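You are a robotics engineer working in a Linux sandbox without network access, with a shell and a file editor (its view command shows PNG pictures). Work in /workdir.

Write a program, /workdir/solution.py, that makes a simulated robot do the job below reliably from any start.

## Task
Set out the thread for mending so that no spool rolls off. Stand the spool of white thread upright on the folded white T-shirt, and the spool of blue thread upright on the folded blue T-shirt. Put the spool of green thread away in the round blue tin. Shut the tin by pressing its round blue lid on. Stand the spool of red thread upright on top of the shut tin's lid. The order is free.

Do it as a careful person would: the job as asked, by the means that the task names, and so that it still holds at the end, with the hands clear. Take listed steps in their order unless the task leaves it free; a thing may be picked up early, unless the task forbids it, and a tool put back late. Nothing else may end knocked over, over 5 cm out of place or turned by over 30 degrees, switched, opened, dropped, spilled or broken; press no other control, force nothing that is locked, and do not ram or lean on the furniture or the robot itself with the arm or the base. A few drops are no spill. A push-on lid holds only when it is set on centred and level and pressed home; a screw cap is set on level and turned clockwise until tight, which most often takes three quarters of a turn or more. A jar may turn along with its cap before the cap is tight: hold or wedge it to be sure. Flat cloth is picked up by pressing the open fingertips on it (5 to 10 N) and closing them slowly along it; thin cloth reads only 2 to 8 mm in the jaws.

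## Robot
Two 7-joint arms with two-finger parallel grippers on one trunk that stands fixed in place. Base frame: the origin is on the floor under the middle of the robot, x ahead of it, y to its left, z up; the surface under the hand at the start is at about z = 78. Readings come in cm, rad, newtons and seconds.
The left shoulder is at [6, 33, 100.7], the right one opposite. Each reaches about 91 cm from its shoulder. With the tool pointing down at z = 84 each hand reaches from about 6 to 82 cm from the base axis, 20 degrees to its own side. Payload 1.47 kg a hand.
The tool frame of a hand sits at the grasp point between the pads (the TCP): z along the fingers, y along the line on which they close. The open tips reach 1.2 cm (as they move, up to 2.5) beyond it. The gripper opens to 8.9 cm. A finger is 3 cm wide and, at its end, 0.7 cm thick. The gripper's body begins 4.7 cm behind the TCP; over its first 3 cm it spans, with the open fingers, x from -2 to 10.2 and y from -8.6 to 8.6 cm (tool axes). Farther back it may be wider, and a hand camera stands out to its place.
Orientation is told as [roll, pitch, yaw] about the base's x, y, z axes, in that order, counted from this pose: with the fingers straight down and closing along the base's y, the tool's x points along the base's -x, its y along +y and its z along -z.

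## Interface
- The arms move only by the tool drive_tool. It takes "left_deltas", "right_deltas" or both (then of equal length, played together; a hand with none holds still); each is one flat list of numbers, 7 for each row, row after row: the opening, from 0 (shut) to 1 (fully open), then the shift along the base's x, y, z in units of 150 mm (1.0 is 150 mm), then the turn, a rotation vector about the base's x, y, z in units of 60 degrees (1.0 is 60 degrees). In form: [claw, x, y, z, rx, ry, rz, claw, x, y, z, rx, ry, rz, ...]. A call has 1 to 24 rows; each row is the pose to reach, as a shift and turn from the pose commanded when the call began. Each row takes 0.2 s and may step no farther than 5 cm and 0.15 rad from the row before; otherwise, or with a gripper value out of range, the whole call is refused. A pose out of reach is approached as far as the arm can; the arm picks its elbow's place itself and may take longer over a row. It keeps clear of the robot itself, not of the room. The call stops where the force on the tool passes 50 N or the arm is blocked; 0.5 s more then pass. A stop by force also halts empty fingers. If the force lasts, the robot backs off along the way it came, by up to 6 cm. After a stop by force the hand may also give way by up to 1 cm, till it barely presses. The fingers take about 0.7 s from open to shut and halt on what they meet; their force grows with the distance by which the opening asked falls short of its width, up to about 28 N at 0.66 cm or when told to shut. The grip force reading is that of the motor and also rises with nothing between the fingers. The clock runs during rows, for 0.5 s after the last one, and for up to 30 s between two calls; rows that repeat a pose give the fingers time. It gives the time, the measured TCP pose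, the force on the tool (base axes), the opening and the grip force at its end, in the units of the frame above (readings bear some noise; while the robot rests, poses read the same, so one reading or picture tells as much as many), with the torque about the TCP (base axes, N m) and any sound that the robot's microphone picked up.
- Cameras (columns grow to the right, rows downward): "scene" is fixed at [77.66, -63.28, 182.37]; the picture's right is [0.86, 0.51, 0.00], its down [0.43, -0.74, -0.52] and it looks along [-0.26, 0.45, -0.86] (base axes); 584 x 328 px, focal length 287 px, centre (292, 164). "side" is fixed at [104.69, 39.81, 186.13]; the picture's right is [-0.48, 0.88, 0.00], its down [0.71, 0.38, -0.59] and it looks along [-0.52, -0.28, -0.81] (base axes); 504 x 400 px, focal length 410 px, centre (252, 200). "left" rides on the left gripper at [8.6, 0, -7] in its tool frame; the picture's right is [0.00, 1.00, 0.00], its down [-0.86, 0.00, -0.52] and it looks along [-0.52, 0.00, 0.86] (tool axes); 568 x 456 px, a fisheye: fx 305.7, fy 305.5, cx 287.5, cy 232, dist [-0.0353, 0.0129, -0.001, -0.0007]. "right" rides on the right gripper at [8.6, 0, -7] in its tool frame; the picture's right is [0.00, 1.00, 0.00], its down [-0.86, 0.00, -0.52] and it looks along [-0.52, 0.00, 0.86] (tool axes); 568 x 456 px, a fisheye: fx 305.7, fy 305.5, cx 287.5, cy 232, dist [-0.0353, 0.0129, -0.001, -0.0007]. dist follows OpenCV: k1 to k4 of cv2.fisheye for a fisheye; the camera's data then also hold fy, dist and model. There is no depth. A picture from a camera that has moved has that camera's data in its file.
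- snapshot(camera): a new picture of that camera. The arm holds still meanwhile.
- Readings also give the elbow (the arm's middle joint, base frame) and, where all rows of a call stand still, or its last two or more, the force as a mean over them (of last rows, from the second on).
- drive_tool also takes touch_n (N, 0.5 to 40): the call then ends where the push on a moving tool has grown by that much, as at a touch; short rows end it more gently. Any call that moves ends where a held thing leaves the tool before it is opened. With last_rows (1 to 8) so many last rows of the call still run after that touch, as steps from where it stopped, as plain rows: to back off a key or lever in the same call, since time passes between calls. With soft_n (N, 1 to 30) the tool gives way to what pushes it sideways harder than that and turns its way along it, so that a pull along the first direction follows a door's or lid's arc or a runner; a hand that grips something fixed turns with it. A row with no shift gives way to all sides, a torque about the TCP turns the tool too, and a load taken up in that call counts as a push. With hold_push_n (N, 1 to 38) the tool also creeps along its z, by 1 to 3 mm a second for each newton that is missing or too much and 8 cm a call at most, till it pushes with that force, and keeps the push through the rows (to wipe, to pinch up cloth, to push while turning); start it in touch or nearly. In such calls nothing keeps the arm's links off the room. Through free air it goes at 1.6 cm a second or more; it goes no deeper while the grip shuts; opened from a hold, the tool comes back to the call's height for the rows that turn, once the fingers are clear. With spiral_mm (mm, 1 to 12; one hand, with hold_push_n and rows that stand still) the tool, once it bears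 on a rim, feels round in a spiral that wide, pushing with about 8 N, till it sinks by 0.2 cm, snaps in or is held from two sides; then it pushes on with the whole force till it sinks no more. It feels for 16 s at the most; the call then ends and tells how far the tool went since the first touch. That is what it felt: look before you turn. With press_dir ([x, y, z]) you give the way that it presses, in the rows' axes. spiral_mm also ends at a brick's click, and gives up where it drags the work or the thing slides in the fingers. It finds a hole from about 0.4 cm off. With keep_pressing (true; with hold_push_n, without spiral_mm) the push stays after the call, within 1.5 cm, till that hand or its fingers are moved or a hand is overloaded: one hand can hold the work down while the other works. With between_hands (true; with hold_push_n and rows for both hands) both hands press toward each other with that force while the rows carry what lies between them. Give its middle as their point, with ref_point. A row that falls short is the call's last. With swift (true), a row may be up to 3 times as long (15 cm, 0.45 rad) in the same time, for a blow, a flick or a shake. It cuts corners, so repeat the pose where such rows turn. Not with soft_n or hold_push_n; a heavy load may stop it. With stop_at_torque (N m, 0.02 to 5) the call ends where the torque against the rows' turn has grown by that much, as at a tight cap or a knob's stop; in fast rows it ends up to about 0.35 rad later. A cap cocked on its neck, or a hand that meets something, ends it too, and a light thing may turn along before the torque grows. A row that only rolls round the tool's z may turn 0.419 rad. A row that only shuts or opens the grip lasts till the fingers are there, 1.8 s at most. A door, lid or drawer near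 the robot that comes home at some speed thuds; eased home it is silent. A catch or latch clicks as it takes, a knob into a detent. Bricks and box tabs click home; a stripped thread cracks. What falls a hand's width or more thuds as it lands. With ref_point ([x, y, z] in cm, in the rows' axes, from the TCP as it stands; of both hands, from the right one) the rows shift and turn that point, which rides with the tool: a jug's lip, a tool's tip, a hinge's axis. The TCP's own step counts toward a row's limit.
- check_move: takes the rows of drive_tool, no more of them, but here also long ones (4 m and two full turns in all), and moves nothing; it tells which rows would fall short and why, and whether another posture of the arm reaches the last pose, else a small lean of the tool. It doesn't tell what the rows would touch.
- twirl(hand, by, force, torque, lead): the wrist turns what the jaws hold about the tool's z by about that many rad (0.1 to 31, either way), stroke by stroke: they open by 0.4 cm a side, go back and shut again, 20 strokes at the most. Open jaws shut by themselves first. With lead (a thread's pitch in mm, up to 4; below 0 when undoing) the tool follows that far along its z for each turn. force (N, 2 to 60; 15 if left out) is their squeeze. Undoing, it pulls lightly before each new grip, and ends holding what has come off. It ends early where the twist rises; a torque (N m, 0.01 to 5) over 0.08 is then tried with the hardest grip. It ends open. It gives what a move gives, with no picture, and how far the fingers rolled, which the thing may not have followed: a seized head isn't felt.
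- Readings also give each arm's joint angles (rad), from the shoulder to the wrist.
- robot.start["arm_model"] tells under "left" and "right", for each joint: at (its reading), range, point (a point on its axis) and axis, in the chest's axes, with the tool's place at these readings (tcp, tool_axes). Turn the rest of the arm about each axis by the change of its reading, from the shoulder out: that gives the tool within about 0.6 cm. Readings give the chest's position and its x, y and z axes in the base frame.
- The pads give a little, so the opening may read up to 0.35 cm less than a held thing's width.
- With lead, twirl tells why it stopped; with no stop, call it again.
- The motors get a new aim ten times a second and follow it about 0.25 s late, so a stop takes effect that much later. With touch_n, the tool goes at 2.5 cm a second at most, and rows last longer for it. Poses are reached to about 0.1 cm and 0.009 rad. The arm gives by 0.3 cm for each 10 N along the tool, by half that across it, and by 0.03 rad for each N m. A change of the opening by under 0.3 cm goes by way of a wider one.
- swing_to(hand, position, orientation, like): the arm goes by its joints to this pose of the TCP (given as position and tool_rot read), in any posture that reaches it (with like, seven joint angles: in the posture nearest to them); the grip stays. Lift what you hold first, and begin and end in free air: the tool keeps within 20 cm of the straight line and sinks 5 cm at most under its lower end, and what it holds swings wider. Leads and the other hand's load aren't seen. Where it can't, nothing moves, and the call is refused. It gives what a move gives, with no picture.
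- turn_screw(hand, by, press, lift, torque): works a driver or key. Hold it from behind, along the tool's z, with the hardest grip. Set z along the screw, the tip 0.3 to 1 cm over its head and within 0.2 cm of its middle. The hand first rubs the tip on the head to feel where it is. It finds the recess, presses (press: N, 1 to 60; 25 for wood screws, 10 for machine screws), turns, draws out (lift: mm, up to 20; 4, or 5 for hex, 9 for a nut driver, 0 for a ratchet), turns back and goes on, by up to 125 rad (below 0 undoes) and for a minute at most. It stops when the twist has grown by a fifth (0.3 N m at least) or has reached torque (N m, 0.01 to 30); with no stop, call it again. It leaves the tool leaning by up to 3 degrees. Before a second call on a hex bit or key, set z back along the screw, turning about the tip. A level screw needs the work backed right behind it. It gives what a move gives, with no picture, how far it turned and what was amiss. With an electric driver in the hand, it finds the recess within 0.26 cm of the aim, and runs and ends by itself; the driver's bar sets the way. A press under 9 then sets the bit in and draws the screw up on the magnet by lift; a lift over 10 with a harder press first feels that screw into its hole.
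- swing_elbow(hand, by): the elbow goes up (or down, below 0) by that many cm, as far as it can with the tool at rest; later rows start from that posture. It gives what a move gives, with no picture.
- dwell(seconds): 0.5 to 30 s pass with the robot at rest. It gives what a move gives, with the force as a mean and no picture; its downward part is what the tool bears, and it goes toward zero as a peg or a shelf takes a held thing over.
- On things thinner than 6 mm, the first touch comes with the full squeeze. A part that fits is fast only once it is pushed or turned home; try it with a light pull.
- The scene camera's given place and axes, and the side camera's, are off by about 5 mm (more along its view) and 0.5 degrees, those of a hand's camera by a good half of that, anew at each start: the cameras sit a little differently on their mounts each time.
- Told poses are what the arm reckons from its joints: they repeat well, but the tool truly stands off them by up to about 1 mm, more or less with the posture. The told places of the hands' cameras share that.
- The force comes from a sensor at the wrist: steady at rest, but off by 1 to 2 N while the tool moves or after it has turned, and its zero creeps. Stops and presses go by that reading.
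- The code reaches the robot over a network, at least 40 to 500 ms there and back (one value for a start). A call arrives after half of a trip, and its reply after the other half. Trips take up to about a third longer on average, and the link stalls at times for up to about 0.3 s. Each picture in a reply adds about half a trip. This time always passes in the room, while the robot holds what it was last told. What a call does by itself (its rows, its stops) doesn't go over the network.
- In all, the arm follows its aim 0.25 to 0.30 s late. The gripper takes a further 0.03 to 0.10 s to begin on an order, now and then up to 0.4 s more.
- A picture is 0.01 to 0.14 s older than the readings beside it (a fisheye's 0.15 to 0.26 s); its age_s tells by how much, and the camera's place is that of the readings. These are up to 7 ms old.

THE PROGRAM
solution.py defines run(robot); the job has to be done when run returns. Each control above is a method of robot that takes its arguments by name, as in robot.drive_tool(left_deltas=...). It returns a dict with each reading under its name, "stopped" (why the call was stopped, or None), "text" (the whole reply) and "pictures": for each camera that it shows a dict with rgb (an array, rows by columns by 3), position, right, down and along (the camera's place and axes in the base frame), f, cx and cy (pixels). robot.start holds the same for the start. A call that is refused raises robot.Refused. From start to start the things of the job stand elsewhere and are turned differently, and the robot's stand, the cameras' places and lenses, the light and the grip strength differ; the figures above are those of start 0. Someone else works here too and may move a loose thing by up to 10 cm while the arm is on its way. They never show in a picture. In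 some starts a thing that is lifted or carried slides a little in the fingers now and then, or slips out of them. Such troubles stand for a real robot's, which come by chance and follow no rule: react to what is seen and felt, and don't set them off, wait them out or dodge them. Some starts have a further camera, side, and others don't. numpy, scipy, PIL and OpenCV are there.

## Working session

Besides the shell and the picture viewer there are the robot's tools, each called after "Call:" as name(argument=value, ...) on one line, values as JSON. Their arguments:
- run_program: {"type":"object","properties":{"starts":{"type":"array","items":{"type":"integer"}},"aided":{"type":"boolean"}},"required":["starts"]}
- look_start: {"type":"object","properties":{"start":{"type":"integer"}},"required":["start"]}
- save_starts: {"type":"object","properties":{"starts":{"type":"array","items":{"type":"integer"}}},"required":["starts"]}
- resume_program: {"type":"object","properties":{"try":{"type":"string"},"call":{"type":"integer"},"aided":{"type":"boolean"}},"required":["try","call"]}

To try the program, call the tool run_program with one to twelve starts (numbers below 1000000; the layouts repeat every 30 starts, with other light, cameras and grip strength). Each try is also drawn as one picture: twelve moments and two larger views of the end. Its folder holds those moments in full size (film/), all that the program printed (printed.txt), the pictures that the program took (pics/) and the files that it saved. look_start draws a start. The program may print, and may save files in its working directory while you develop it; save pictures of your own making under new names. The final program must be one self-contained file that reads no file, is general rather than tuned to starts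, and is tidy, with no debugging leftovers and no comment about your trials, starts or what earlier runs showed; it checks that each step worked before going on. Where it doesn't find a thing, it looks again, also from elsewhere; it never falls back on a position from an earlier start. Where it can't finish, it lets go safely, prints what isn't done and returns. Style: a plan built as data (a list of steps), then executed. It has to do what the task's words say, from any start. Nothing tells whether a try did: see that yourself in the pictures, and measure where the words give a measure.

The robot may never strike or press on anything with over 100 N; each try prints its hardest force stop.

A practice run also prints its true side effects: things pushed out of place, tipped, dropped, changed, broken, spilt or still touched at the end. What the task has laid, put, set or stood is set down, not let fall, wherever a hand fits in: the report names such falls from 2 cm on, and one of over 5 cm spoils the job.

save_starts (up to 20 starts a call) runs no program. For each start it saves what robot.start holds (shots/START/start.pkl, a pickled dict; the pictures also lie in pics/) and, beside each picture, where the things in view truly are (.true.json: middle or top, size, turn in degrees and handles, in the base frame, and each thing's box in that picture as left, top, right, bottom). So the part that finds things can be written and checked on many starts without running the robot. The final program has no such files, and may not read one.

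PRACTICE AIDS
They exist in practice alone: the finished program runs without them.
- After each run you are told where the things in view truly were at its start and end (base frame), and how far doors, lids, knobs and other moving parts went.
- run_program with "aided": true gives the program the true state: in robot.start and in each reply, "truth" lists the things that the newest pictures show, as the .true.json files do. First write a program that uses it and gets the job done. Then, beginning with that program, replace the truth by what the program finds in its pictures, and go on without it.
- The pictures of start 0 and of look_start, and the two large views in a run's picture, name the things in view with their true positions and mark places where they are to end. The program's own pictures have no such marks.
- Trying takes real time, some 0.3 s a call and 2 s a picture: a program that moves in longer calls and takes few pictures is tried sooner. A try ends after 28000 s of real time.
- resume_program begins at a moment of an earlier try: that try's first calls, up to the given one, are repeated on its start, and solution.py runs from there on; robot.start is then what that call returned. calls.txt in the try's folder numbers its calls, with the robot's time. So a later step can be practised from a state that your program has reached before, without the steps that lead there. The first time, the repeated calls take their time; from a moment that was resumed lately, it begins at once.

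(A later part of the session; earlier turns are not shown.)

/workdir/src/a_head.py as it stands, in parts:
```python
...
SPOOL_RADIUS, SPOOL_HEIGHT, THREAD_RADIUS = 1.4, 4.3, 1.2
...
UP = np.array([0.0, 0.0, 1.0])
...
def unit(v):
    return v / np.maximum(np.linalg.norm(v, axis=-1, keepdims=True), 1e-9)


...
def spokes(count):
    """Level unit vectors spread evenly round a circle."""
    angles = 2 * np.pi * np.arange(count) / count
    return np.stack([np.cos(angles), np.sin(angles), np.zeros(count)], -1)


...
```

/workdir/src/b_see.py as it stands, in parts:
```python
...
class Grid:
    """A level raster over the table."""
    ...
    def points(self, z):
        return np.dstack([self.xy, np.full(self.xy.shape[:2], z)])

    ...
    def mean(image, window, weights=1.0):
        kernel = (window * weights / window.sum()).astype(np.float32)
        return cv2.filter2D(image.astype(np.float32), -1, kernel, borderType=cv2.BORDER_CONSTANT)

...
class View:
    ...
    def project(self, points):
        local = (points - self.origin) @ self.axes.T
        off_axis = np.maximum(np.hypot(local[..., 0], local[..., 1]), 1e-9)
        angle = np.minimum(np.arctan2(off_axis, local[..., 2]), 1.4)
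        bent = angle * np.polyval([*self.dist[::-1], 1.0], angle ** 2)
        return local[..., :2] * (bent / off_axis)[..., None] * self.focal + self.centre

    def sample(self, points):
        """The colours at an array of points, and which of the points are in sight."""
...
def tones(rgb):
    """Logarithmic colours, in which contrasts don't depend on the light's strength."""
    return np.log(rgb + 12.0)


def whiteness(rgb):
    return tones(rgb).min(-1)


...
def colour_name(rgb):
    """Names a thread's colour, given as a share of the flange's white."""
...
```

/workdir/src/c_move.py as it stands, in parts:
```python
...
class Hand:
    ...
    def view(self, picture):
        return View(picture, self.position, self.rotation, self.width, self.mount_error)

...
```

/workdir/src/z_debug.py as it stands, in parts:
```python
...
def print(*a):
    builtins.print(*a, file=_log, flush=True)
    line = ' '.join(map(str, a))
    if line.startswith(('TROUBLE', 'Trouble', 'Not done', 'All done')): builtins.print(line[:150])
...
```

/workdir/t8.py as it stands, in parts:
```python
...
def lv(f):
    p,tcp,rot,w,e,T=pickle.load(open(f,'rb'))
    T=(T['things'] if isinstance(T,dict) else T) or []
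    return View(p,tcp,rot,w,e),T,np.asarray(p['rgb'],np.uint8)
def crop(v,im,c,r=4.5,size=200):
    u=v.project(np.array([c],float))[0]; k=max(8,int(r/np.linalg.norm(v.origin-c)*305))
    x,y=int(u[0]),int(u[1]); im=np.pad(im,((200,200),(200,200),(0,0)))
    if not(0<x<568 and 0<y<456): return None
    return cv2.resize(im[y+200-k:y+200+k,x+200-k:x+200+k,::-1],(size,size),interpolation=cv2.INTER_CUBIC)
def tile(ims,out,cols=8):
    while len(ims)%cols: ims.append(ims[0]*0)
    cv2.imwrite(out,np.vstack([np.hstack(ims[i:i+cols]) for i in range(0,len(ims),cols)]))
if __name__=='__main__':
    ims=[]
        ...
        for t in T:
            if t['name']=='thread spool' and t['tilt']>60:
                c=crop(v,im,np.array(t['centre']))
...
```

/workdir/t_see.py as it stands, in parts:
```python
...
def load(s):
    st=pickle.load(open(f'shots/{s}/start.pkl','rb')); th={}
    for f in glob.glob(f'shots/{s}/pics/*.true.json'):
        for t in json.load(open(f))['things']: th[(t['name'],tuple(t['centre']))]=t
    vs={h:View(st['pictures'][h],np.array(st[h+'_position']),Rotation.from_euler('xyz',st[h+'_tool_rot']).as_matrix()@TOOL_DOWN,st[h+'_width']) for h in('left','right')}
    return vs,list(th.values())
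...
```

View /workdir/v/a.png

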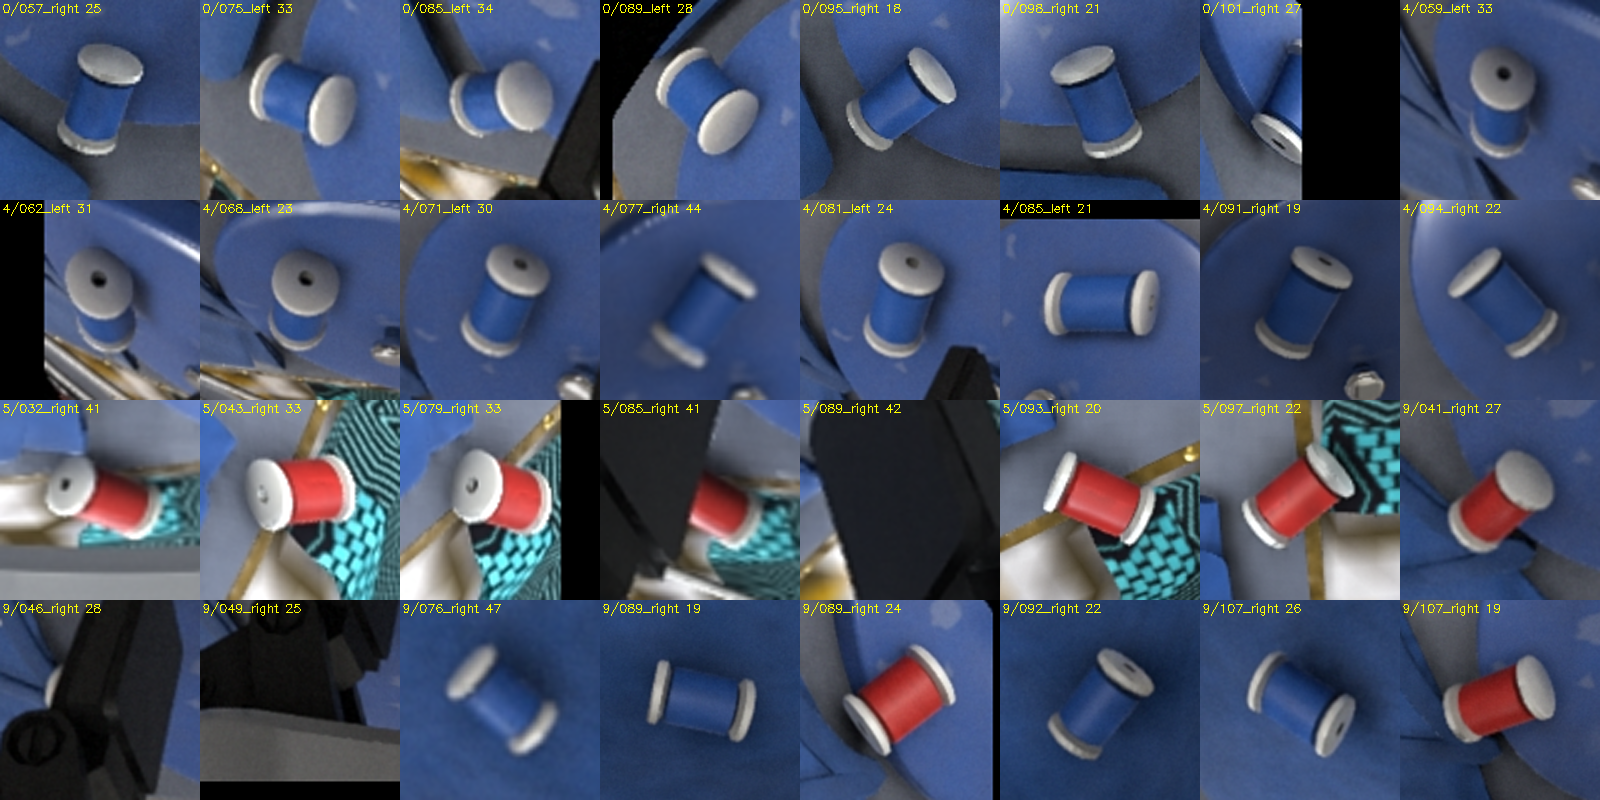

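```bash
cd /workdir && python3 - <<'E'
from t8 import *
v,T,im=lv('runs/006_start2/view_025_left.pkl')
for t in T: print(t)
ims=[]
for s in (2,3,4,5,6,9):
  fs=sorted(glob.glob(f'runs/006_start{s}/view*left.pkl')); n=0
  for f in fs:
    v,T,im=lv(f)
    for t in T:
        if t['name']=='thread spool' and abs(t['centre'][2]-82.2)<0.3 and t['centre'][1]>25 and n<4:
            c=crop(v,im,np.array(t['centre']))
            if c is not None:
                n+=1
                cv2.putText(c,f[14:].replace('view_','')[:-4]+' %d'%np.linalg.norm(v.origin-t['centre']),(2,12),0,0.4,(0,0,255),1); ims.append(c)
tile(ims,'v/a.png')
E
nproc; python3 -c "import cv2,numpy,scipy;print(cv2.__version__,numpy.__version__,scipy.__version__)"
```

```text
{'name': 'thread spool', 'centre': [51.2, 40.2, 82.2], 'size': [2.8, 2.8, 4.3], 'yaw': -64.0, 'tilt': 0, 'foot_top_z': [80.0, 84.3]}
{'name': 'folded t-shirt', 'centre': [51.5, 41.0, 79.0], 'size': [28.6, 34.6, 2.0], 'yaw': 0.0, 'tilt': 0, 'foot_top_z': [78.0, 80.0]}
{'name': 'thread spool', 'centre': [39.1, -12.5, 80.1], 'size': [2.8, 2.8, 4.3], 'yaw': 146.0, 'tilt': 0, 'foot_top_z': [78.0, 82.3]}
{'name': 'folded t-shirt', 'centre': [51.1, -43.9, 79.0], 'size': [28.6, 34.6, 2.0], 'yaw': -2.0, 'tilt': 0, 'foot_top_z': [78.0, 80.0]}
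{'name': 'thread spool', 'centre': [42.2, 2.4, 80.1], 'size': [2.8, 2.8, 4.3], 'yaw': -9.0, 'tilt': 0, 'foot_top_z': [78.0, 82.3]}
{'name': 'sewing tin', 'centre': [56.0, 12.5, 82.2], 'size': [19.6, 19.6, 8.5], 'yaw': -90.0, 'tilt': 0, 'foot_top_z': [78.0, 86.5]}
{'name': 'thread spool', 'centre': [42.8, -22.3, 80.1], 'size': [2.8, 2.8, 4.3], 'yaw': 21.0, 'tilt': 0, 'foot_top_z': [78.0, 82.3]}
{'name': 'lid', 'centre': [56.0, -9.5, 79.7], 'size': [20.2, 20.2, 3.4], 'yaw': -90.0, 'tilt': 0, 'foot_top_z': [78.0, 81.4], 'handles': [[56.0, -9.5, 80.9]]}
{'name': "dress's turned-over shoulder flap", 'centre': [74.0, 45.7, 78.5], 'corners': [[76.3, 43.2, 78.2], [74.8, 48.9, 78.2], [71.6, 47.9, 78.5], [72.6, 43.0, 78.4]], 'top_z': 79.0, 'own_corners': [[71.6, 47.9, 78.5], [72.6, 43.0, 78.4], [76.3, 43.2, 78.2], [74.8, 48.9, 78.2]], 'lies_open': 1.0}
{'name': "dress's near shoulder ruffle", 'centre': [81.1, 37.9, 78.7], 'corners': [[88.2, 36.3, 78.5], [76.6, 42.2, 78.5], [73.4, 41.0, 78.4], [86.8, 33.2, 78.2]], 'top_z': 79.6, 'own_corners': [[73.4, 41.0, 78.4], [77.8, 36.4, 78.2], [86.8, 33.2, 78.2], [82.9, 40.5, 78.4]], 'lies_open': 1.0}
{'name': "dress's striped collar flap", 'centre': [84.4, 46.5, 78.8], 'corners': [[85.3, 50.1, 78.5], [83.2, 50.5, 78.5], [83.1, 42.7, 78.5], [85.4, 42.8, 78.8]], 'top_z': 79.3, 'own_corners': [[83.2, 50.5, 78.5], [83.1, 42.7, 78.5], [85.4, 42.8, 78.8], [85.3, 50.1, 78.5]], 'lies_open': 1.0}
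2
4.12.0 2.3.5 1.16.1
```

View /workdir/v/a.png

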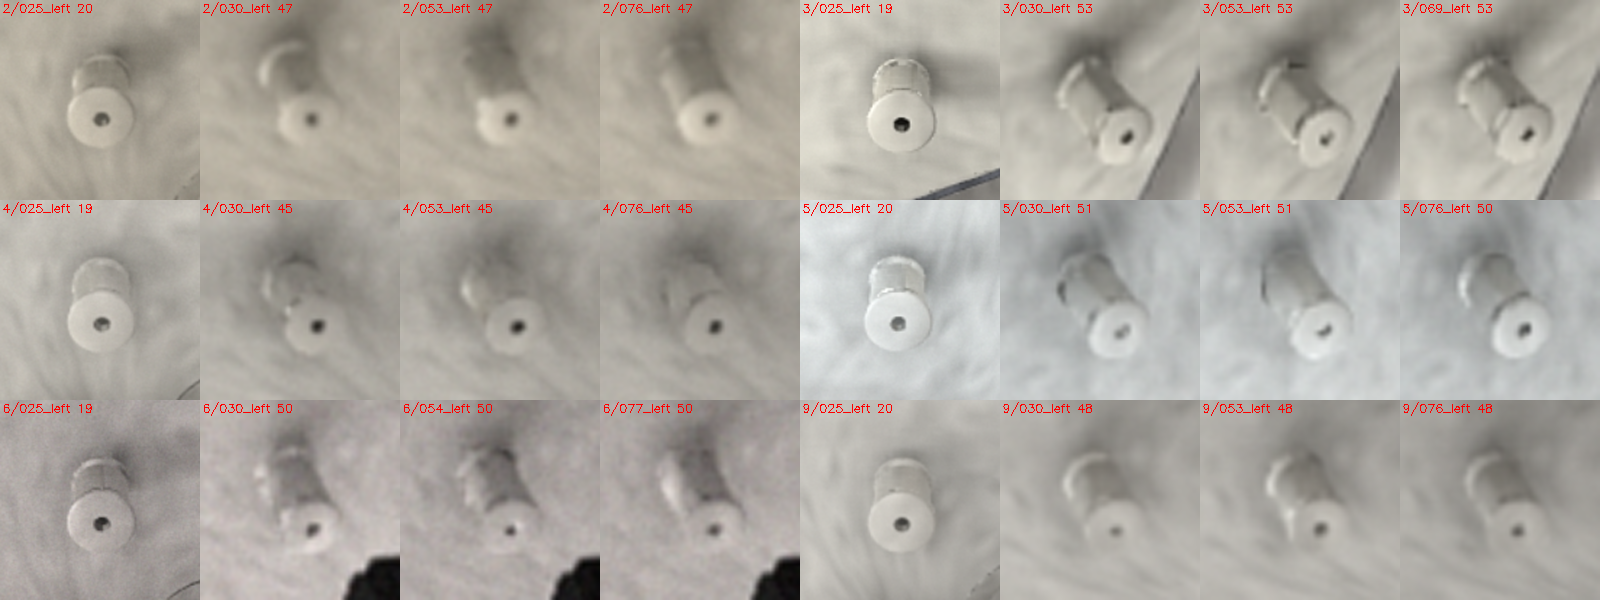

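```bash
cd /workdir && cat > sd.py <<'E'
from t8 import *
FL=0.35
def grain(view, s1=0.0, s2=0.8, k=2.0):
    t=tones(view.rgb)
    gy,gx=np.gradient(t,axis=(0,1))
    xx,yy,xy=(cv2.GaussianBlur(p.sum(-1),(0,0),s2) for p in (gx*gx,gy*gy,gx*gy))
    noise=np.percentile((xx+yy)[view.free>0],30)
    g=np.dstack([xx-yy,2*xy])/(xx+yy+k*noise)[...,None]
    return (g*ndimage.binary_erosion(view.free,iterations=2)[...,None]).astype(np.float32),noise
def table():
    rows=[]
    H=SPOOL_HEIGHT/2
    for along,r,angles in ((H,1.4,np.linspace(100,260,9)),(H-FL,1.4,np.linspace(-65,65,7)),(FL-H,1.2,np.linspace(-50,50,5)),(-H,1.4,np.linspace(-70,70,7))):
        for a in np.radians(angles): rows.append([(r*np.cos(a),r*np.sin(a),along),(-np.sin(a),np.cos(a),0)])
    for s in(-1,1):
        for t in np.linspace(-1.3,0.7,4): rows.append([(0,s*1.2,t),(0,0,1)])
    return np.array(rows,np.float32)
OUT=table()
def frames(view,c,a):
    d=unit(view.origin-c); a=a*np.where((a*d).sum(-1,keepdims=True)<0,-1,1)
    n=unit(d-(a*d).sum(-1,keepdims=True)*a)
    return np.stack([n,np.cross(a,n),a],-2)
def score(view,c,a):
    F=frames(view,c,a)
    P=c[:,None]+OUT[:,0]@F
    p=view.project(P).astype(np.float32); t=view.project(P+0.05*(OUT[:,1]@F))-p
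    t=unit(t)
    g=np.concatenate([cv2.remap(view.grain,q,None,cv2.INTER_LINEAR) for q in np.array_split(p,1+len(p)//30000)])
    return (g[...,0]*(t[...,1]**2-t[...,0]**2)-2*g[...,1]*t[...,0]*t[...,1]).mean(-1)
def refine(view,c,a,free=True):
    rng=np.random.default_rng(0); best=score(view,c[None],a[None])[0]
    ray=unit(view.origin-c)
    for s in (0.25,0.18,0.12,0.08,0.05,0.03):
        C=c+rng.normal(size=(300,3))*s*[1,1,0]
        A=np.repeat(a[None],300,0)
        if free: C+=rng.normal(size=(300,1))*s*4*ray
        if a[2]<0.99: A=unit(A+rng.normal(size=(300,3))*s*0.7)
        S=score(view,C,A); k=np.argsort(-S)[:8]
        c,a=C[k].mean(0),unit(A[k].mean(0))
    return c,a,score(view,c[None],a[None])[0]
def data():
    for f in sorted(glob.glob('runs/00[67]*/view*.pkl')):
        if 'view_000' in f or 'view_005' in f or 'view_007' in f: continue
        v,T,im=lv(f); yield f,v,T
if __name__=='__main__':
    R=[]
    for f,v,T in list(data())[::2]:
        v.grain,noise=grain(v)
        for t in T:
            if t['name']!='thread spool': continue
            c=np.array(t['centre'],float); d=np.linalg.norm(v.origin-c)
            if d>60 or np.linalg.norm(c-v.tcp)<4: continue
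            F=frames(v,c[None],UP[None]); _,seen=v.sample(c[None,None]+OUT[:,0]@F)
            if seen.mean()<1: continue
            if t['tilt']<5:
                g=Grid(0.2,c,1.2); C=g.points(c[2]).reshape(-1,3); S=score(v,C,np.repeat(UP[None],len(C),0)); c1=C[S.argmax()]
                c2,a,s=refine(v,c1,UP,False); c3,a,s3=refine(v,c2,UP)
                R.append([d,c[1]>25 and c[2]>81,s,*(c2-c)[:2],s3,*(c3-c),c[2]<81 and c[2]>80.3])
    R=np.array(R,float); np.save('v/R.npy',R)
    for lo,hi in((0,24),(24,36),(36,48),(48,60)):
        for w in(0,1):
            r=R[(R[:,0]>=lo)&(R[:,0]<hi)&(R[:,1]==w)&(R[:,-1]==0)]
            if len(r): print(lo,hi,w,len(r),'score pct',np.percentile(r[:,2],[0,5,25,50,100]),'xy',r[:,3:5].mean(0),r[:,3:5].std(0),'free',np.median(r[:,6:9],0),r[:,6:9].std(0))
E
time python3 sd.py
```

```text
0 24 0 44 score pct [0.81 0.84 0.86 0.87 0.91] xy [-0.03 -0.01] [0.1  0.14] free [-0.02 -0.04 -0.03] [0.18 0.27 0.41]
0 24 1 8 score pct [0.65 0.65 0.69 0.7  0.77] xy [ 0.12 -0.04] [0.13 0.11] free [ 0.09  0.24 -0.63] [0.16 0.19 0.35]
24 36 0 9 score pct [0.76 0.78 0.85 0.86 0.92] xy [ 0.02 -0.05] [0.07 0.17] free [0.07 0.02 0.1 ] [0.2  0.38 0.56]
24 36 1 4 score pct [0.5  0.53 0.64 0.69 0.77] xy [ 0.01 -0.36] [0.22 0.4 ] free [ 0.19  0.32 -0.84] [0.61 1.71 1.19]
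36 48 0 73 score pct [0.73 0.74 0.78 0.8  0.91] xy [-0.09 -0.03] [0.23 0.15] free [-0.85 -0.18  2.04] [0.62 0.83 1.02]
36 48 1 6 score pct [0.23 0.25 0.31 0.35 0.66] xy [-0.45 -0.33] [0.43 0.17] free [ 0.06 -0.   -0.66] [1.45 1.6  2.1 ]
48 60 0 43 score pct [0.76 0.77 0.79 0.8  0.89] xy [-0.1 -0.1] [0.26 0.2 ] free [-0.25 -1.02  1.12] [0.53 0.51 1.3 ]
48 60 1 4 score pct [0.38 0.39 0.42 0.46 0.54] xy [0.19 0.08] [0.2  0.26] free [ 0.54  0.38 -0.37] [0.34 0.22 0.58]
real	0m16.594s
user	0m14.263s
sys	0m2.237s
```

```bash
cd /workdir && cat > sd2.py <<'E'
from sd import *
def support_fn(T):
    def f(xy):
        z=np.full(xy.shape[:-1],78.0)
        for t in T:
            c=np.array(t['centre'][:2]); d=xy-c
            if 'shirt' in t['name']:
                a=np.radians(t['yaw']); u=d@np.array([[np.cos(a),-np.sin(a)],[np.sin(a),np.cos(a)]])
                z[(np.abs(u)<np.array(t['size'][:2])/2).all(-1)]=80
        for t in sorted(T,key=lambda t:t['name']=='lid'):
            r=np.linalg.norm(xy-np.array(t['centre'][:2]),axis=-1)
            if t['name']=='sewing tin': z[r<9.6]=78.4
            if t['name']=='lid': z[r<9.8]=t['centre'][2]+0.05
        return z
    return f
def look_at(view,c,a):
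    F=frames(view,c[None],a[None])[0]; cos=F[2]@unit(view.origin-c); slant=np.sqrt(1-cos**2)/max(cos,1e-3)
    H=SPOOL_HEIGHT/2
    hi=H-FL-0.2-0.3/max(slant,0.05)
    pts=np.array([(1.2*np.cos(t),1.2*np.sin(t),h) for t in(-.5,0,.5) for h in np.linspace(-1.3,hi,5)])
    b,seen=view.sample((c+pts@F)[None]); b=np.median(b[0],0)
    face=(spokes(12)*0.9+[0,0,H]) if cos>0.25 else np.array([(1.4*np.cos(t),1.4*np.sin(t),h) for t in(-.5,-.2,.2,.5) for h in(H-.17,.17-H)])
    f,_=view.sample((c+face@F)[None]); spread=np.ptp(whiteness(f[0]))
    f=np.median(f[0],0)
    return b,f,spread,hi>-1.0
def search(view,sup,lying=True,cell=0.4):
    g=Grid(cell); z=sup(g.xy); P=np.dstack([g.xy,z])
    ok=view.sample(P+2*UP)[1]&(np.linalg.norm(P-view.origin,axis=-1)<62)
    out=[]
    for axes,h in (([UP],2.15),)+(((spokes(24)[:12],1.4),) if lying else ()):
        S=np.zeros((len(axes),*ok.shape)); C=P[ok]+h*UP
        for i,a in enumerate(axes): S[i][ok]=score(view,C,np.repeat(a[None],len(C),0))
        best=S.max(0)
        tops=(best>0.3)&(best==ndimage.maximum_filter(best,7))
        for i in sorted(zip(*np.nonzero(tops)),key=lambda i:-best[i])[:14]:
            c,a,s=refine(view,P[i]+h*UP,axes[S[:,i[0],i[1]].argmax()],h<2)
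            out.append((s,best[i],c,a))
    keep=[]
    for o in sorted(out,key=lambda o:-o[0]):
        if all(np.linalg.norm(np.cross(o[2]-k[2],unit(view.origin-k[2])))>2.2 for k in keep): keep.append(o)
    return keep
if __name__=='__main__':
    ims=[];TP=[];FP=[];t0=time.time()
    D=[d for d in data() if '007' in d[0][:9] and d[1].width>3.5][int(sys.argv[1])::int(sys.argv[2])]
    for f,v,T in D:
        v.grain,_=grain(v); sp=[t for t in T if t['name']=='thread spool']
        found=search(v,support_fn(T)); hit=set()
        for s,s0,c,a in found:
            ds=[np.linalg.norm(np.cross(c-t['centre'],unit(v.origin-c))) for t in sp]+[99]; k=int(np.argmin(ds))
            b,fc,spread,vis=look_at(v,c,a); name=colour_name(b/fc)
            if ds[k]<1.2:
                hit.add(k); t=sp[k]
                if t['tilt']>20 or a[2]<0.9 or s<0.6: print('TP',f[14:],round(s,2),round(s0,2),c-t['centre'],'tilt',t['tilt'],round(np.degrees(np.arccos(abs(a[2])))),'yaw',t['yaw'],round(np.degrees(np.arctan2(a[1],a[0]))),name,'d',round(np.linalg.norm(v.origin-c)),round(spread,2))
            elif s>0.5: FP.append((round(s,2),f[14:],c,'up' if a[2]>.99 else 'ly',name,fc,round(spread,2)))
        for k,t in enumerate(sp):
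            c=np.array(t['centre'],float)
            if k not in hit and np.linalg.norm(v.origin-c)<58 and v.sample(c[None,None])[1].all(): print('MISS',f[14:],c,t['tilt'],round(np.linalg.norm(v.origin-c)))
    print(len(D),'views',time.time()-t0)
    for x in sorted(FP,key=lambda x:-x[0])[:12]: print('FP',*x)
E
(python3 sd2.py 0 4 > v/o0.txt & python3 sd2.py 1 4 > v/o1.txt; wait); cat v/o0.txt v/o1.txt | sed 's/view_//; s/.pkl//'
```

```text
TP 0/101_right 0.43 0.31 [-0.25 -0.73 -0.2 ] tilt 94 75 yaw -162.0 122 None d 27 0.7
MISS 4/006_left [33.5 -3.6 80.1] 0 48
TP 4/071_left 0.85 0.73 [-0.18  0.25  0.47] tilt 92 90 yaw 60.0 147 blue d 30 0.69
TP 4/071_left 0.4 0.39 [ 0.17 -0.11 -0.05] tilt 0 0 yaw -109.0 0 green d 49 0.72
TP 4/085_left 0.93 0.78 [ 0.01 -0.01 -0.18] tilt 92 90 yaw 60.0 144 blue d 22 0.58
MISS 5/025_right [43.7 -6.8 80.1] 0 17
TP 5/049_left 0.57 0.52 [ 0.2  -0.14  0.05] tilt 0 0 yaw 141.0 0 green d 31 0.64
TP 5/049_left 0.38 0.36 [-0.7   1.75  0.75] tilt 91 0 yaw 125.0 0 red d 55 0.89
TP 5/066_right 0.75 0.63 [ 0.36  0.03 -0.89] tilt 91 90 yaw 125.0 36 red d 59 0.51
TP 5/097_right 0.91 0.71 [-0.19 -0.2  -1.02] tilt 91 87 yaw 125.0 38 red d 24 0.31
TP 9/015_left 0.49 0.45 [-0.12  0.04  0.05] tilt 0 0 yaw -71.0 0 white d 17 0.29
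TP 9/015_left 0.4 0.33 [ 0.1  -0.18  0.05] tilt 0 0 yaw -171.0 0 blue d 20 0.11
TP 9/041_right 0.91 0.7 [ 0.17 -0.44 -0.57] tilt 105 74 yaw -151.0 99 red d 28 0.39
23 views 54.20999789237976
FP 0.78 9/080_left [71.28 28.05 79.27] ly blue [163.41 130.19  64.52] 1.04
FP 0.77 5/097_right [ 71.23 -24.96  81.72] ly None [147.68 138.19 119.36] 1.21
FP 0.75 4/006_left [33.76 -7.04 77.71] ly white [82.76 81.33 85.63] 0.54
FP 0.74 0/006_left [34.47 -4.6  79.78] ly white [90.55 83.3  76.97] 0.25
FP 0.74 4/046_right [ 27.83 -31.98  79.64] ly white [129.71 123.76 114.3 ] 0.66
FP 0.72 5/008_right [ 34.38 -35.12  80.37] ly white [91.47 88.69 89.43] 0.13
FP 0.72 5/049_left [34.86 -0.78 78.28] ly None [99.93 97.07 99.12] 0.63
FP 0.72 5/066_right [ 34.34 -35.04  80.65] ly white [104.49 103.17 105.74] 0.17
FP 0.72 5/066_right [ 69.57 -26.92  79.56] ly blue [102.38  92.89  74.78] 0.28
FP 0.72 5/097_right [ 76.17 -23.26  78.11] ly None [69.08 79.35 75.99] 1.14
FP 0.71 4/046_right [29.92  3.59 78.36] ly white [81.35 77.31 77.13] 1.1
FP 0.71 5/049_left [35.12 25.13 76.95] ly white [77.84 71.79 64.16] 0.51
TP 0/075_left 0.86 0.74 [-0.02 -0.29 -0.21] tilt 94 85 yaw -162.0 112 blue d 34 0.5
TP 0/089_left 0.58 0.5 [-0.23 -0.09  0.07] tilt 94 86 yaw -162.0 111 blue d 28 0.39
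TP 4/076_left 0.77 0.72 [-0.6   0.97  1.41] tilt 92 90 yaw 60.0 143 blue d 54 0.64
TP 4/076_left 0.5 0.49 [ 0.07 -0.03 -0.05] tilt 0 0 yaw 72.0 0 red d 46 0.1
TP 4/091_right 0.95 0.76 [ 0.11  0.03 -0.08] tilt 92 89 yaw 60.0 145 blue d 19 0.45
TP 5/085_right 0.48 0.45 [ 0.25 -0.11 -0.05] tilt 0 0 yaw 82.0 0 blue d 39 2.17
TP 9/024_left 0.41 0.38 [ 0.3  -0.05  0.05] tilt 0 0 yaw -171.0 0 blue d 30 0.49
MISS 9/046_right [56.  12.2 80.5] 0 34
TP 9/101_left 0.4 0.39 [ 0.18 -0.83 -0.05] tilt 0 0 yaw -2.0 0 white d 43 0.37
23 views 52.64242124557495
FP 0.77 5/085_right [56.66 -6.23 81.79] ly white [198.39 214.47 241.54] 0.11
FP 0.75 5/085_right [35.   -3.48 78.48] ly white [114.19 117.5  123.67] 0.16
FP 0.75 9/006_left [ 32.73 -16.14  80.51] ly white [121.4  112.95 102.26] 0.57
FP 0.73 0/029_left [ 32.76 -25.03  78.45] ly white [109.47  98.8   83.95] 0.91
FP 0.73 5/032_right [ 34.3  -36.97  77.97] ly white [116.11 117.42 119.2 ] 0.51
FP 0.73 9/006_left [34.64 -4.28 80.29] ly white [90.62 82.61 80.76] 0.4
FP 0.7 4/029_left [ 28.83 -26.57  77.71] ly white [90.46 83.49 76.16] 1.04
FP 0.7 5/085_right [ 34.93 -11.26  78.77] ly white [106.07 108.03 109.85] 0.29
FP 0.7 5/085_right [34.7  -8.54 80.14] ly white [ 96.91  98.41 100.37] 0.35
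FP 0.69 4/091_right [ 42.99 -21.63  82.79] ly white [26.74 43.75 76.  ] 0.4
FP 0.69 4/106_left [68.59 27.01 78.  ] ly blue [141.74 113.16  61.23] 0.94
FP 0.68 0/075_left [35.11 -7.72 78.57] ly white [121.46 120.09 119.27] 0.09
```

```bash
cd /workdir && python3 - <<'E'
s=open('sd.py').read()
s=s.replace("    return (g[...,0]*(t[...,1]**2-t[...,0]**2)-2*g[...,1]*t[...,0]*t[...,1]).mean(-1)",
"""    w=np.stack([t[...,1]**2-t[...,0]**2,-2*t[...,0]*t[...,1]],-1); w-=w.mean(1,keepdims=True)
    return (g*w).sum((1,2))/(w*w).sum((1,2))""")
s=s.replace("for t in np.linspace(-1.3,0.7,4)","for t in np.linspace(-1.3,1.0,5)")
open('sd.py','w').write(s)
E
(python3 sd2.py 0 4 > v/o0.txt & python3 sd2.py 1 4 > v/o1.txt; wait); cat v/o0.txt v/o1.txt | sed 's/view_//; s/.pkl//'; python3 sd.py
```

```text
TP 0/101_right 0.4 0.33 [ 0.07 -0.72 -0.41] tilt 94 81 yaw -162.0 122 None d 28 0.89
TP 4/006_left 0.64 0.59 [ 0.07  0.64 -0.58] tilt 0 87 yaw 39.0 3 blue d 53 0.14
MISS 4/006_left [33.5 -3.6 80.1] 0 48
TP 4/071_left 0.83 0.73 [-0.16  0.21  0.24] tilt 92 89 yaw 60.0 145 blue d 30 0.73
TP 4/071_left 0.39 0.38 [ 0.19 -0.32 -0.05] tilt 0 0 yaw -109.0 0 green d 49 0.71
TP 4/085_left 0.9 0.76 [ 0.   -0.   -0.12] tilt 92 90 yaw 60.0 144 blue d 22 0.58
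TP 5/025_right 0.54 0.43 [ 2.85  0.66 -1.62] tilt 0 89 yaw 141.0 87 None d 20 0.67
TP 5/049_left 0.54 0.52 [ 0.25 -0.13  0.05] tilt 0 0 yaw 141.0 0 green d 31 0.61
TP 5/049_left 0.47 0.44 [ 0.11 -0.23 -0.42] tilt 91 89 yaw 125.0 41 red d 57 1.35
TP 5/066_right 0.72 0.61 [ 0.36 -0.01 -0.91] tilt 91 88 yaw 125.0 35 red d 59 0.52
TP 5/097_right 0.89 0.68 [-0.24 -0.2  -1.14] tilt 91 89 yaw 125.0 37 red d 24 0.27
TP 9/015_left 0.5 0.45 [0.22 0.31 0.05] tilt 0 0 yaw -71.0 0 white d 17 0.4
TP 9/015_left 0.42 0.35 [ 0.1  -0.19  0.05] tilt 0 0 yaw -171.0 0 blue d 20 0.11
TP 9/041_right 0.88 0.67 [ 0.11 -0.35 -0.52] tilt 105 73 yaw -151.0 99 red d 28 0.41
23 views 52.3380126953125
FP 0.78 4/006_left [ 33.91 -16.19  77.54] ly white [80.97 80.79 84.52] 0.31
FP 0.77 5/097_right [ 71.2  -24.95  81.86] ly None [148.47 138.85 120.69] 1.27
FP 0.75 4/006_left [33.89 -7.21 77.43] ly white [84.11 83.37 88.44] 0.49
FP 0.7 5/025_right [ 33.26 -10.67  79.28] ly white [76.48 75.24 72.86] 0.12
FP 0.7 5/066_right [ 68.31 -26.89  80.76] ly white [168.66 159.56 144.61] 0.97
FP 0.7 5/097_right [ 78.11 -18.04  79.9 ] ly white [ 85.79 108.44 110.55] 1.55
FP 0.67 5/025_right [29.72  2.51 78.25] ly None [75.2  67.99 58.7 ] 0.8
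FP 0.67 5/025_right [33.64  2.35 78.37] ly white [62.68 58.33 55.82] 0.72
FP 0.66 4/085_left [30.73 -1.81 80.19] ly white [73.88 74.66 74.85] 0.99
FP 0.66 5/008_right [ 69.08 -27.43  80.01] ly None [158.66 150.43 134.07] 0.64
FP 0.65 0/085_left [35.12 -1.9  76.78] ly white [108.09 106.63 107.15] 0.1
FP 0.65 5/097_right [ 73.16 -19.95  79.65] ly white [26.08 43.18 47.27] 0.8
TP 0/075_left 0.82 0.73 [-0.2  -0.06  0.01] tilt 94 83 yaw -162.0 113 blue d 34 0.51
TP 0/089_left 0.54 0.48 [-0.32  0.08  0.24] tilt 94 85 yaw -162.0 111 blue d 28 0.4
TP 4/076_left 0.76 0.71 [-0.81  1.38  1.86] tilt 92 89 yaw 60.0 143 blue d 53 0.68
MISS 4/076_left [46.  41.1 82.2] 0 46
TP 4/091_right 0.93 0.69 [0.04 0.07 0.13] tilt 92 89 yaw 60.0 145 blue d 19 0.46
TP 5/085_right 0.47 0.43 [ 0.25 -0.1  -0.05] tilt 0 0 yaw 82.0 0 blue d 39 2.17
MISS 9/046_right [56.  12.2 80.5] 0 34
TP 9/101_left 0.36 0.35 [ 0.05 -0.9  -0.05] tilt 0 0 yaw -2.0 0 white d 43 0.41
23 views 58.171520471572876
FP 0.79 5/085_right [56.76 -6.2  81.66] ly white [198.62 214.62 241.2 ] 0.09
FP 0.73 9/070_left [72.05 26.88 79.73] ly blue [177.61 151.11 103.  ] 0.68
FP 0.68 4/049_right [29.04 -1.28 78.29] ly None [53.08 46.81 43.04] 0.89
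FP 0.67 9/070_left [34.79 28.52 76.98] ly white [117.71 114.07 109.17] 1.33
FP 0.66 5/032_right [ 34.39 -41.1   77.92] ly white [104.67 106.53 107.65] 0.47
FP 0.65 5/085_right [ 34.77 -11.35  78.7 ] ly white [91.26 92.38 94.19] 0.41
FP 0.65 9/083_left [31.14 25.55 79.89] ly white [112.34 108.18 100.39] 1.13
FP 0.64 0/075_left [35.06 -7.88 79.07] ly white [118.94 115.57 110.8 ] 0.13
FP 0.63 5/032_right [ 34.29 -37.09  77.9 ] ly white [116.92 118.34 119.76] 0.52
FP 0.63 9/083_left [35.99 27.48 81.42] ly white [94.93 90.57 83.78] 1.61
FP 0.62 0/008_right [ 69.79 -27.42  79.76] ly None [154.47 144.76 126.58] 0.77
FP 0.62 5/085_right [34.73 -8.43 79.89] ly white [ 97.92  99.67 101.5 ] 0.47
0 24 0 44 score pct [0.79 0.84 0.85 0.86 0.92] xy [-0.05 -0.  ] [0.1  0.14] free [-0.02 -0.05 -0.  ] [0.16 0.25 0.38]
0 24 1 8 score pct [0.64 0.65 0.69 0.71 0.77] xy [ 0.09 -0.02] [0.06 0.07] free [ 0.1   0.22 -0.65] [0.16 0.19 0.34]
24 36 0 9 score pct [0.75 0.78 0.85 0.85 0.88] xy [ 0.02 -0.02] [0.05 0.16] free [0.07 0.02 0.22] [0.19 0.38 0.58]
24 36 1 4 score pct [0.49 0.52 0.63 0.69 0.77] xy [-0.01 -0.29] [0.21 0.43] free [ 0.19  0.33 -0.85] [0.57 1.61 1.1 ]
36 48 0 73 score pct [0.74 0.75 0.78 0.8  0.9 ] xy [-0.09 -0.03] [0.22 0.15] free [-0.91 -0.18  2.23] [0.7  0.93 1.06]
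36 48 1 6 score pct [0.22 0.24 0.31 0.34 0.61] xy [-0.44 -0.35] [0.43 0.18] free [-0.18 -0.04 -0.17] [1.43 1.57 2.1 ]
48 60 0 43 score pct [0.75 0.75 0.77 0.79 0.88] xy [-0.09 -0.1 ] [0.26 0.21] free [-0.43 -1.06  1.46] [0.47 0.72 1.12]
48 60 1 4 score pct [0.38 0.39 0.41 0.45 0.53] xy [0.19 0.08] [0.19 0.24] free [ 0.51  0.36 -0.36] [0.28 0.16 0.51]
```

```bash
cd /workdir && for s in 2 3 4 5 6 7 9; do grep -h -E '^(tin|lid|in hand|shut|set down)' runs/006_start$s/log.txt | sed 's/array//; s/np.float64//g' | cut -c1-70 | tr '\n' ';' | sed 's/  */ /g'; echo; done; grep -A14 '^in hand' runs/006_start2/log.txt | cut -c1-250; python3 - <<'E'
import pickle
st=pickle.load(open('/workdir/shots/0/start.pkl','rb')); print(st['arm_model']['left']['range'], st['arm_model']['right']['range'], list(st))
E
```

```text
set down at [ 0. 0. -0.06];set down at [0.03 0.01 0.01];set down at [ 0.03 -0.01 0.08];tin (([55.79, 12.39, 86.36]), 0.594129204750061);lid (([55.83, -9.64, 79.6 ]), 0.6926453113555908);in hand [-0.02 -0.06 -2.84] 0.5722222222222222;lid touch 0.10999999999999943;lid press -0.010000000000005116 heard: snap;shut (([55.84, 12.32, 86.68]), 0.6843438744544983);set down at [0.01 0. 0.21];
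set down at [ 0.01 0.03 -0.01];set down at [-0.06 0.01 0. ];tin (([55.94, 12.56, 86.43]), 0.5669806003570557);lid (([56. , -9.47, 79.54]), 0.7017785310745239);in hand [-0.11 0.09 -2.97] 0.4666666666666667;lid touch -0.01999999999999602;lid press -0.030000000000001137 heard: snap;shut (([56.22, 12.41, 86.65]), 0.6748696565628052);set down at [-0.03 -0.05 0.29];
set down at [-0.01 -0.03 0.03];set down at [0. 0.05 0.02];set down at [-0. -0.01 0.06];tin (([50.91, 12.55, 86.53]), 0.6335396766662598);lid (([50.95, -9.52, 79.71]), 0.6702215671539307);in hand [-0.2 0.16 -3.01] 0.5333333333333333;lid touch 0.21999999999999886;lid press 0.21999999999999886 heard: snap;shut (([51.19, 12.3 , 86.7 ]), 0.6891534924507141);set down at [-0.04 0.05 0.21];
set down at [-0.01 -0.01 -0.07];set down at [-0.07 0.02 0.22];set down at [ 0.02 -0.06 0.01];tin (([55.82, 12.51, 86.46]), 0.5621635913848877);lid (([55.85, -9.64, 79.62]), 0.6168906688690186);lid (([55.84, -9.54, 79.61]), 0.6714509725570679);in hand [ 0.07 -0. -2.91] 0.5222222222222223;lid touch 0.18000000000000682;lid press 0.06999999999999318 heard: snap;shut (([55.86, 12.44, 86.68]), 0.684249997138977);set down at [ 0.04 -0.04 0.23];
set down at [ 0. -0.05 0.01];set down at [ 0. 0.01 -0.03];set down at [ 0.08 -0.02 0.05];tin (([60.94, 12.35, 86.47]), 0.52054363489151);lid (([60.94, -9.63, 79.64]), 0.6617405414581299);in hand [-0.1 0.05 -2.81] 0.55;lid touch 0.15000000000000568;lid press 0.01999999999999602 heard: snap;shut (([61.18, 12.23, 86.81]), 0.6699175834655762);set down at [ 0.02 -0.02 0.24];
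set down at [-0.01 -0.02 0.05];set down at [ 0. -0.07 0.03];tin (([55.89, 12.51, 86.49]), 0.5745130777359009);lid (([55.9 , -9.52, 79.64]), 0.6430000066757202);in hand [-0.07 0.02 -2.93] 0.5777777777777777;lid touch 0.21999999999999886;lid press 0.09000000000000341 heard: snap;shut (([56.05, 12.43, 86.71]), 0.671704113483429);set down at [-0.01 0.01 0.16];
set down at [ 0.04 -0.08 -0.01];set down at [-0.05 0.02 0.04];set down at [ 0.03 -0.05 -0.01];tin (([55.94, 12.53, 86.53]), 0.589120626449585);lid (([56.02, -9.5 , 79.72]), 0.6728194952011108);in hand [-0.17 0.04 -2.84] 0.5888888888888889;lid touch 0.1599999999999966;lid press 0.010000000000005116 heard: snap;shut (([56.14, 12.44, 86.73]), 0.6903116703033447);set down at [-0.06 0.05 0.25];
in hand [-0.02 -0.06 -2.84] 0.5722222222222222
  #89 l t155.9 n2 [55.88, 12.45, 92.1] [0.0, -0.002, 0.246] F [0.0, -0.1, -1.2] w 2.12 q2,7 0.295 -2.602 
    TRUE lid[56.1, 12.5, 89.4]/0
  #90 l t159.2 n14 [55.84, 12.42, 89.61] [0.0, -0.002, 0.246] F [0.0, -0.1, 0.3] w 2.12 q2,7 0.323 -2.609 ['stopped in row 13 (left hand): the force on the tool changed by as much as was asked; the commanded pose now l']
    TRUE lid[56.0, 12.5, 86.9]/0
lid touch 0.10999999999999943
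  #91 l t161.2 n6 [55.93, 12.42, 89.49] [-0.003, -0.007, 0.246] F [-3.9, 0.8, 15.6] w 2.12 q2,7 0.325 -2.611 ['heard: snap']
    TRUE spool[56.0, 12.2, 80.5]/0 tin[56.1, 12.5, 82.2]/0 lid[56.1, 12.5, 86.8]/0
lid press -0.010000000000005116 heard: snap
  #92 l t163.6 n2 [55.92, 12.42, 89.49] [-0.003, -0.007, 0.246] F [0.1, 0.1, -0.1] w 4.96 q2,7 0.323 -2.609 
  #93 l t165.8 n7 [55.66, 12.54, 94.11] [0.0, 0.007, 0.253] F [0.0, -0.2, -0.1] w 4.96 q2,7 0.269 -2.583 
  #94 l t167.2 n3 [55.86, 12.41, 95.08] [0.007, 0.002, 0.245] F [0.3, 0.2, -0.2] w 4.96 q2,7 0.269 -2.581 
  #95 snapshot {'camera': 'left'}
shut (array([55.84, 12.32, 86.68]), 0.6843438744544983)
  #96 l t168.9 n3 [55.82, 12.39, 96.95] [-0.005, 0.004, 0.246] F [0.1, 0.2, 0.1] w 4.96 q2,7 0.246 -2.581 
[[-3.05433, 3.05433], [-2.02458, 2.05949], [-3.05433, 3.05433], [-0.05236, 3.15905], [-3.05433, 3.05433], [-1.65806, 3.10669], [-3.05433, 3.05433]] [[-3.05433, 3.05433], [-2.02458, 2.05949], [-3.05433, 3.05433], [-0.05236, 3.15905], [-3.05433, 3.05433], [-1.65806, 3.10669], [-3.05433, 3.05433]] ['stopped', 'text', 'clock', 'left_position', 'left_tool_rot', 'left_ft_force', 'left_ft_torque', 'left_width', 'left_gripper_force', 'left_joint angles', 'left_elbow', 'right_position', 'right_tool_rot', 'right_ft_force', 'right_ft_torque', 'right_width', 'right_gripper_force', 'right_joint angles', 'right_elbow', 'chest position', 'chest axes', 'pictures', 'arm_model']
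```

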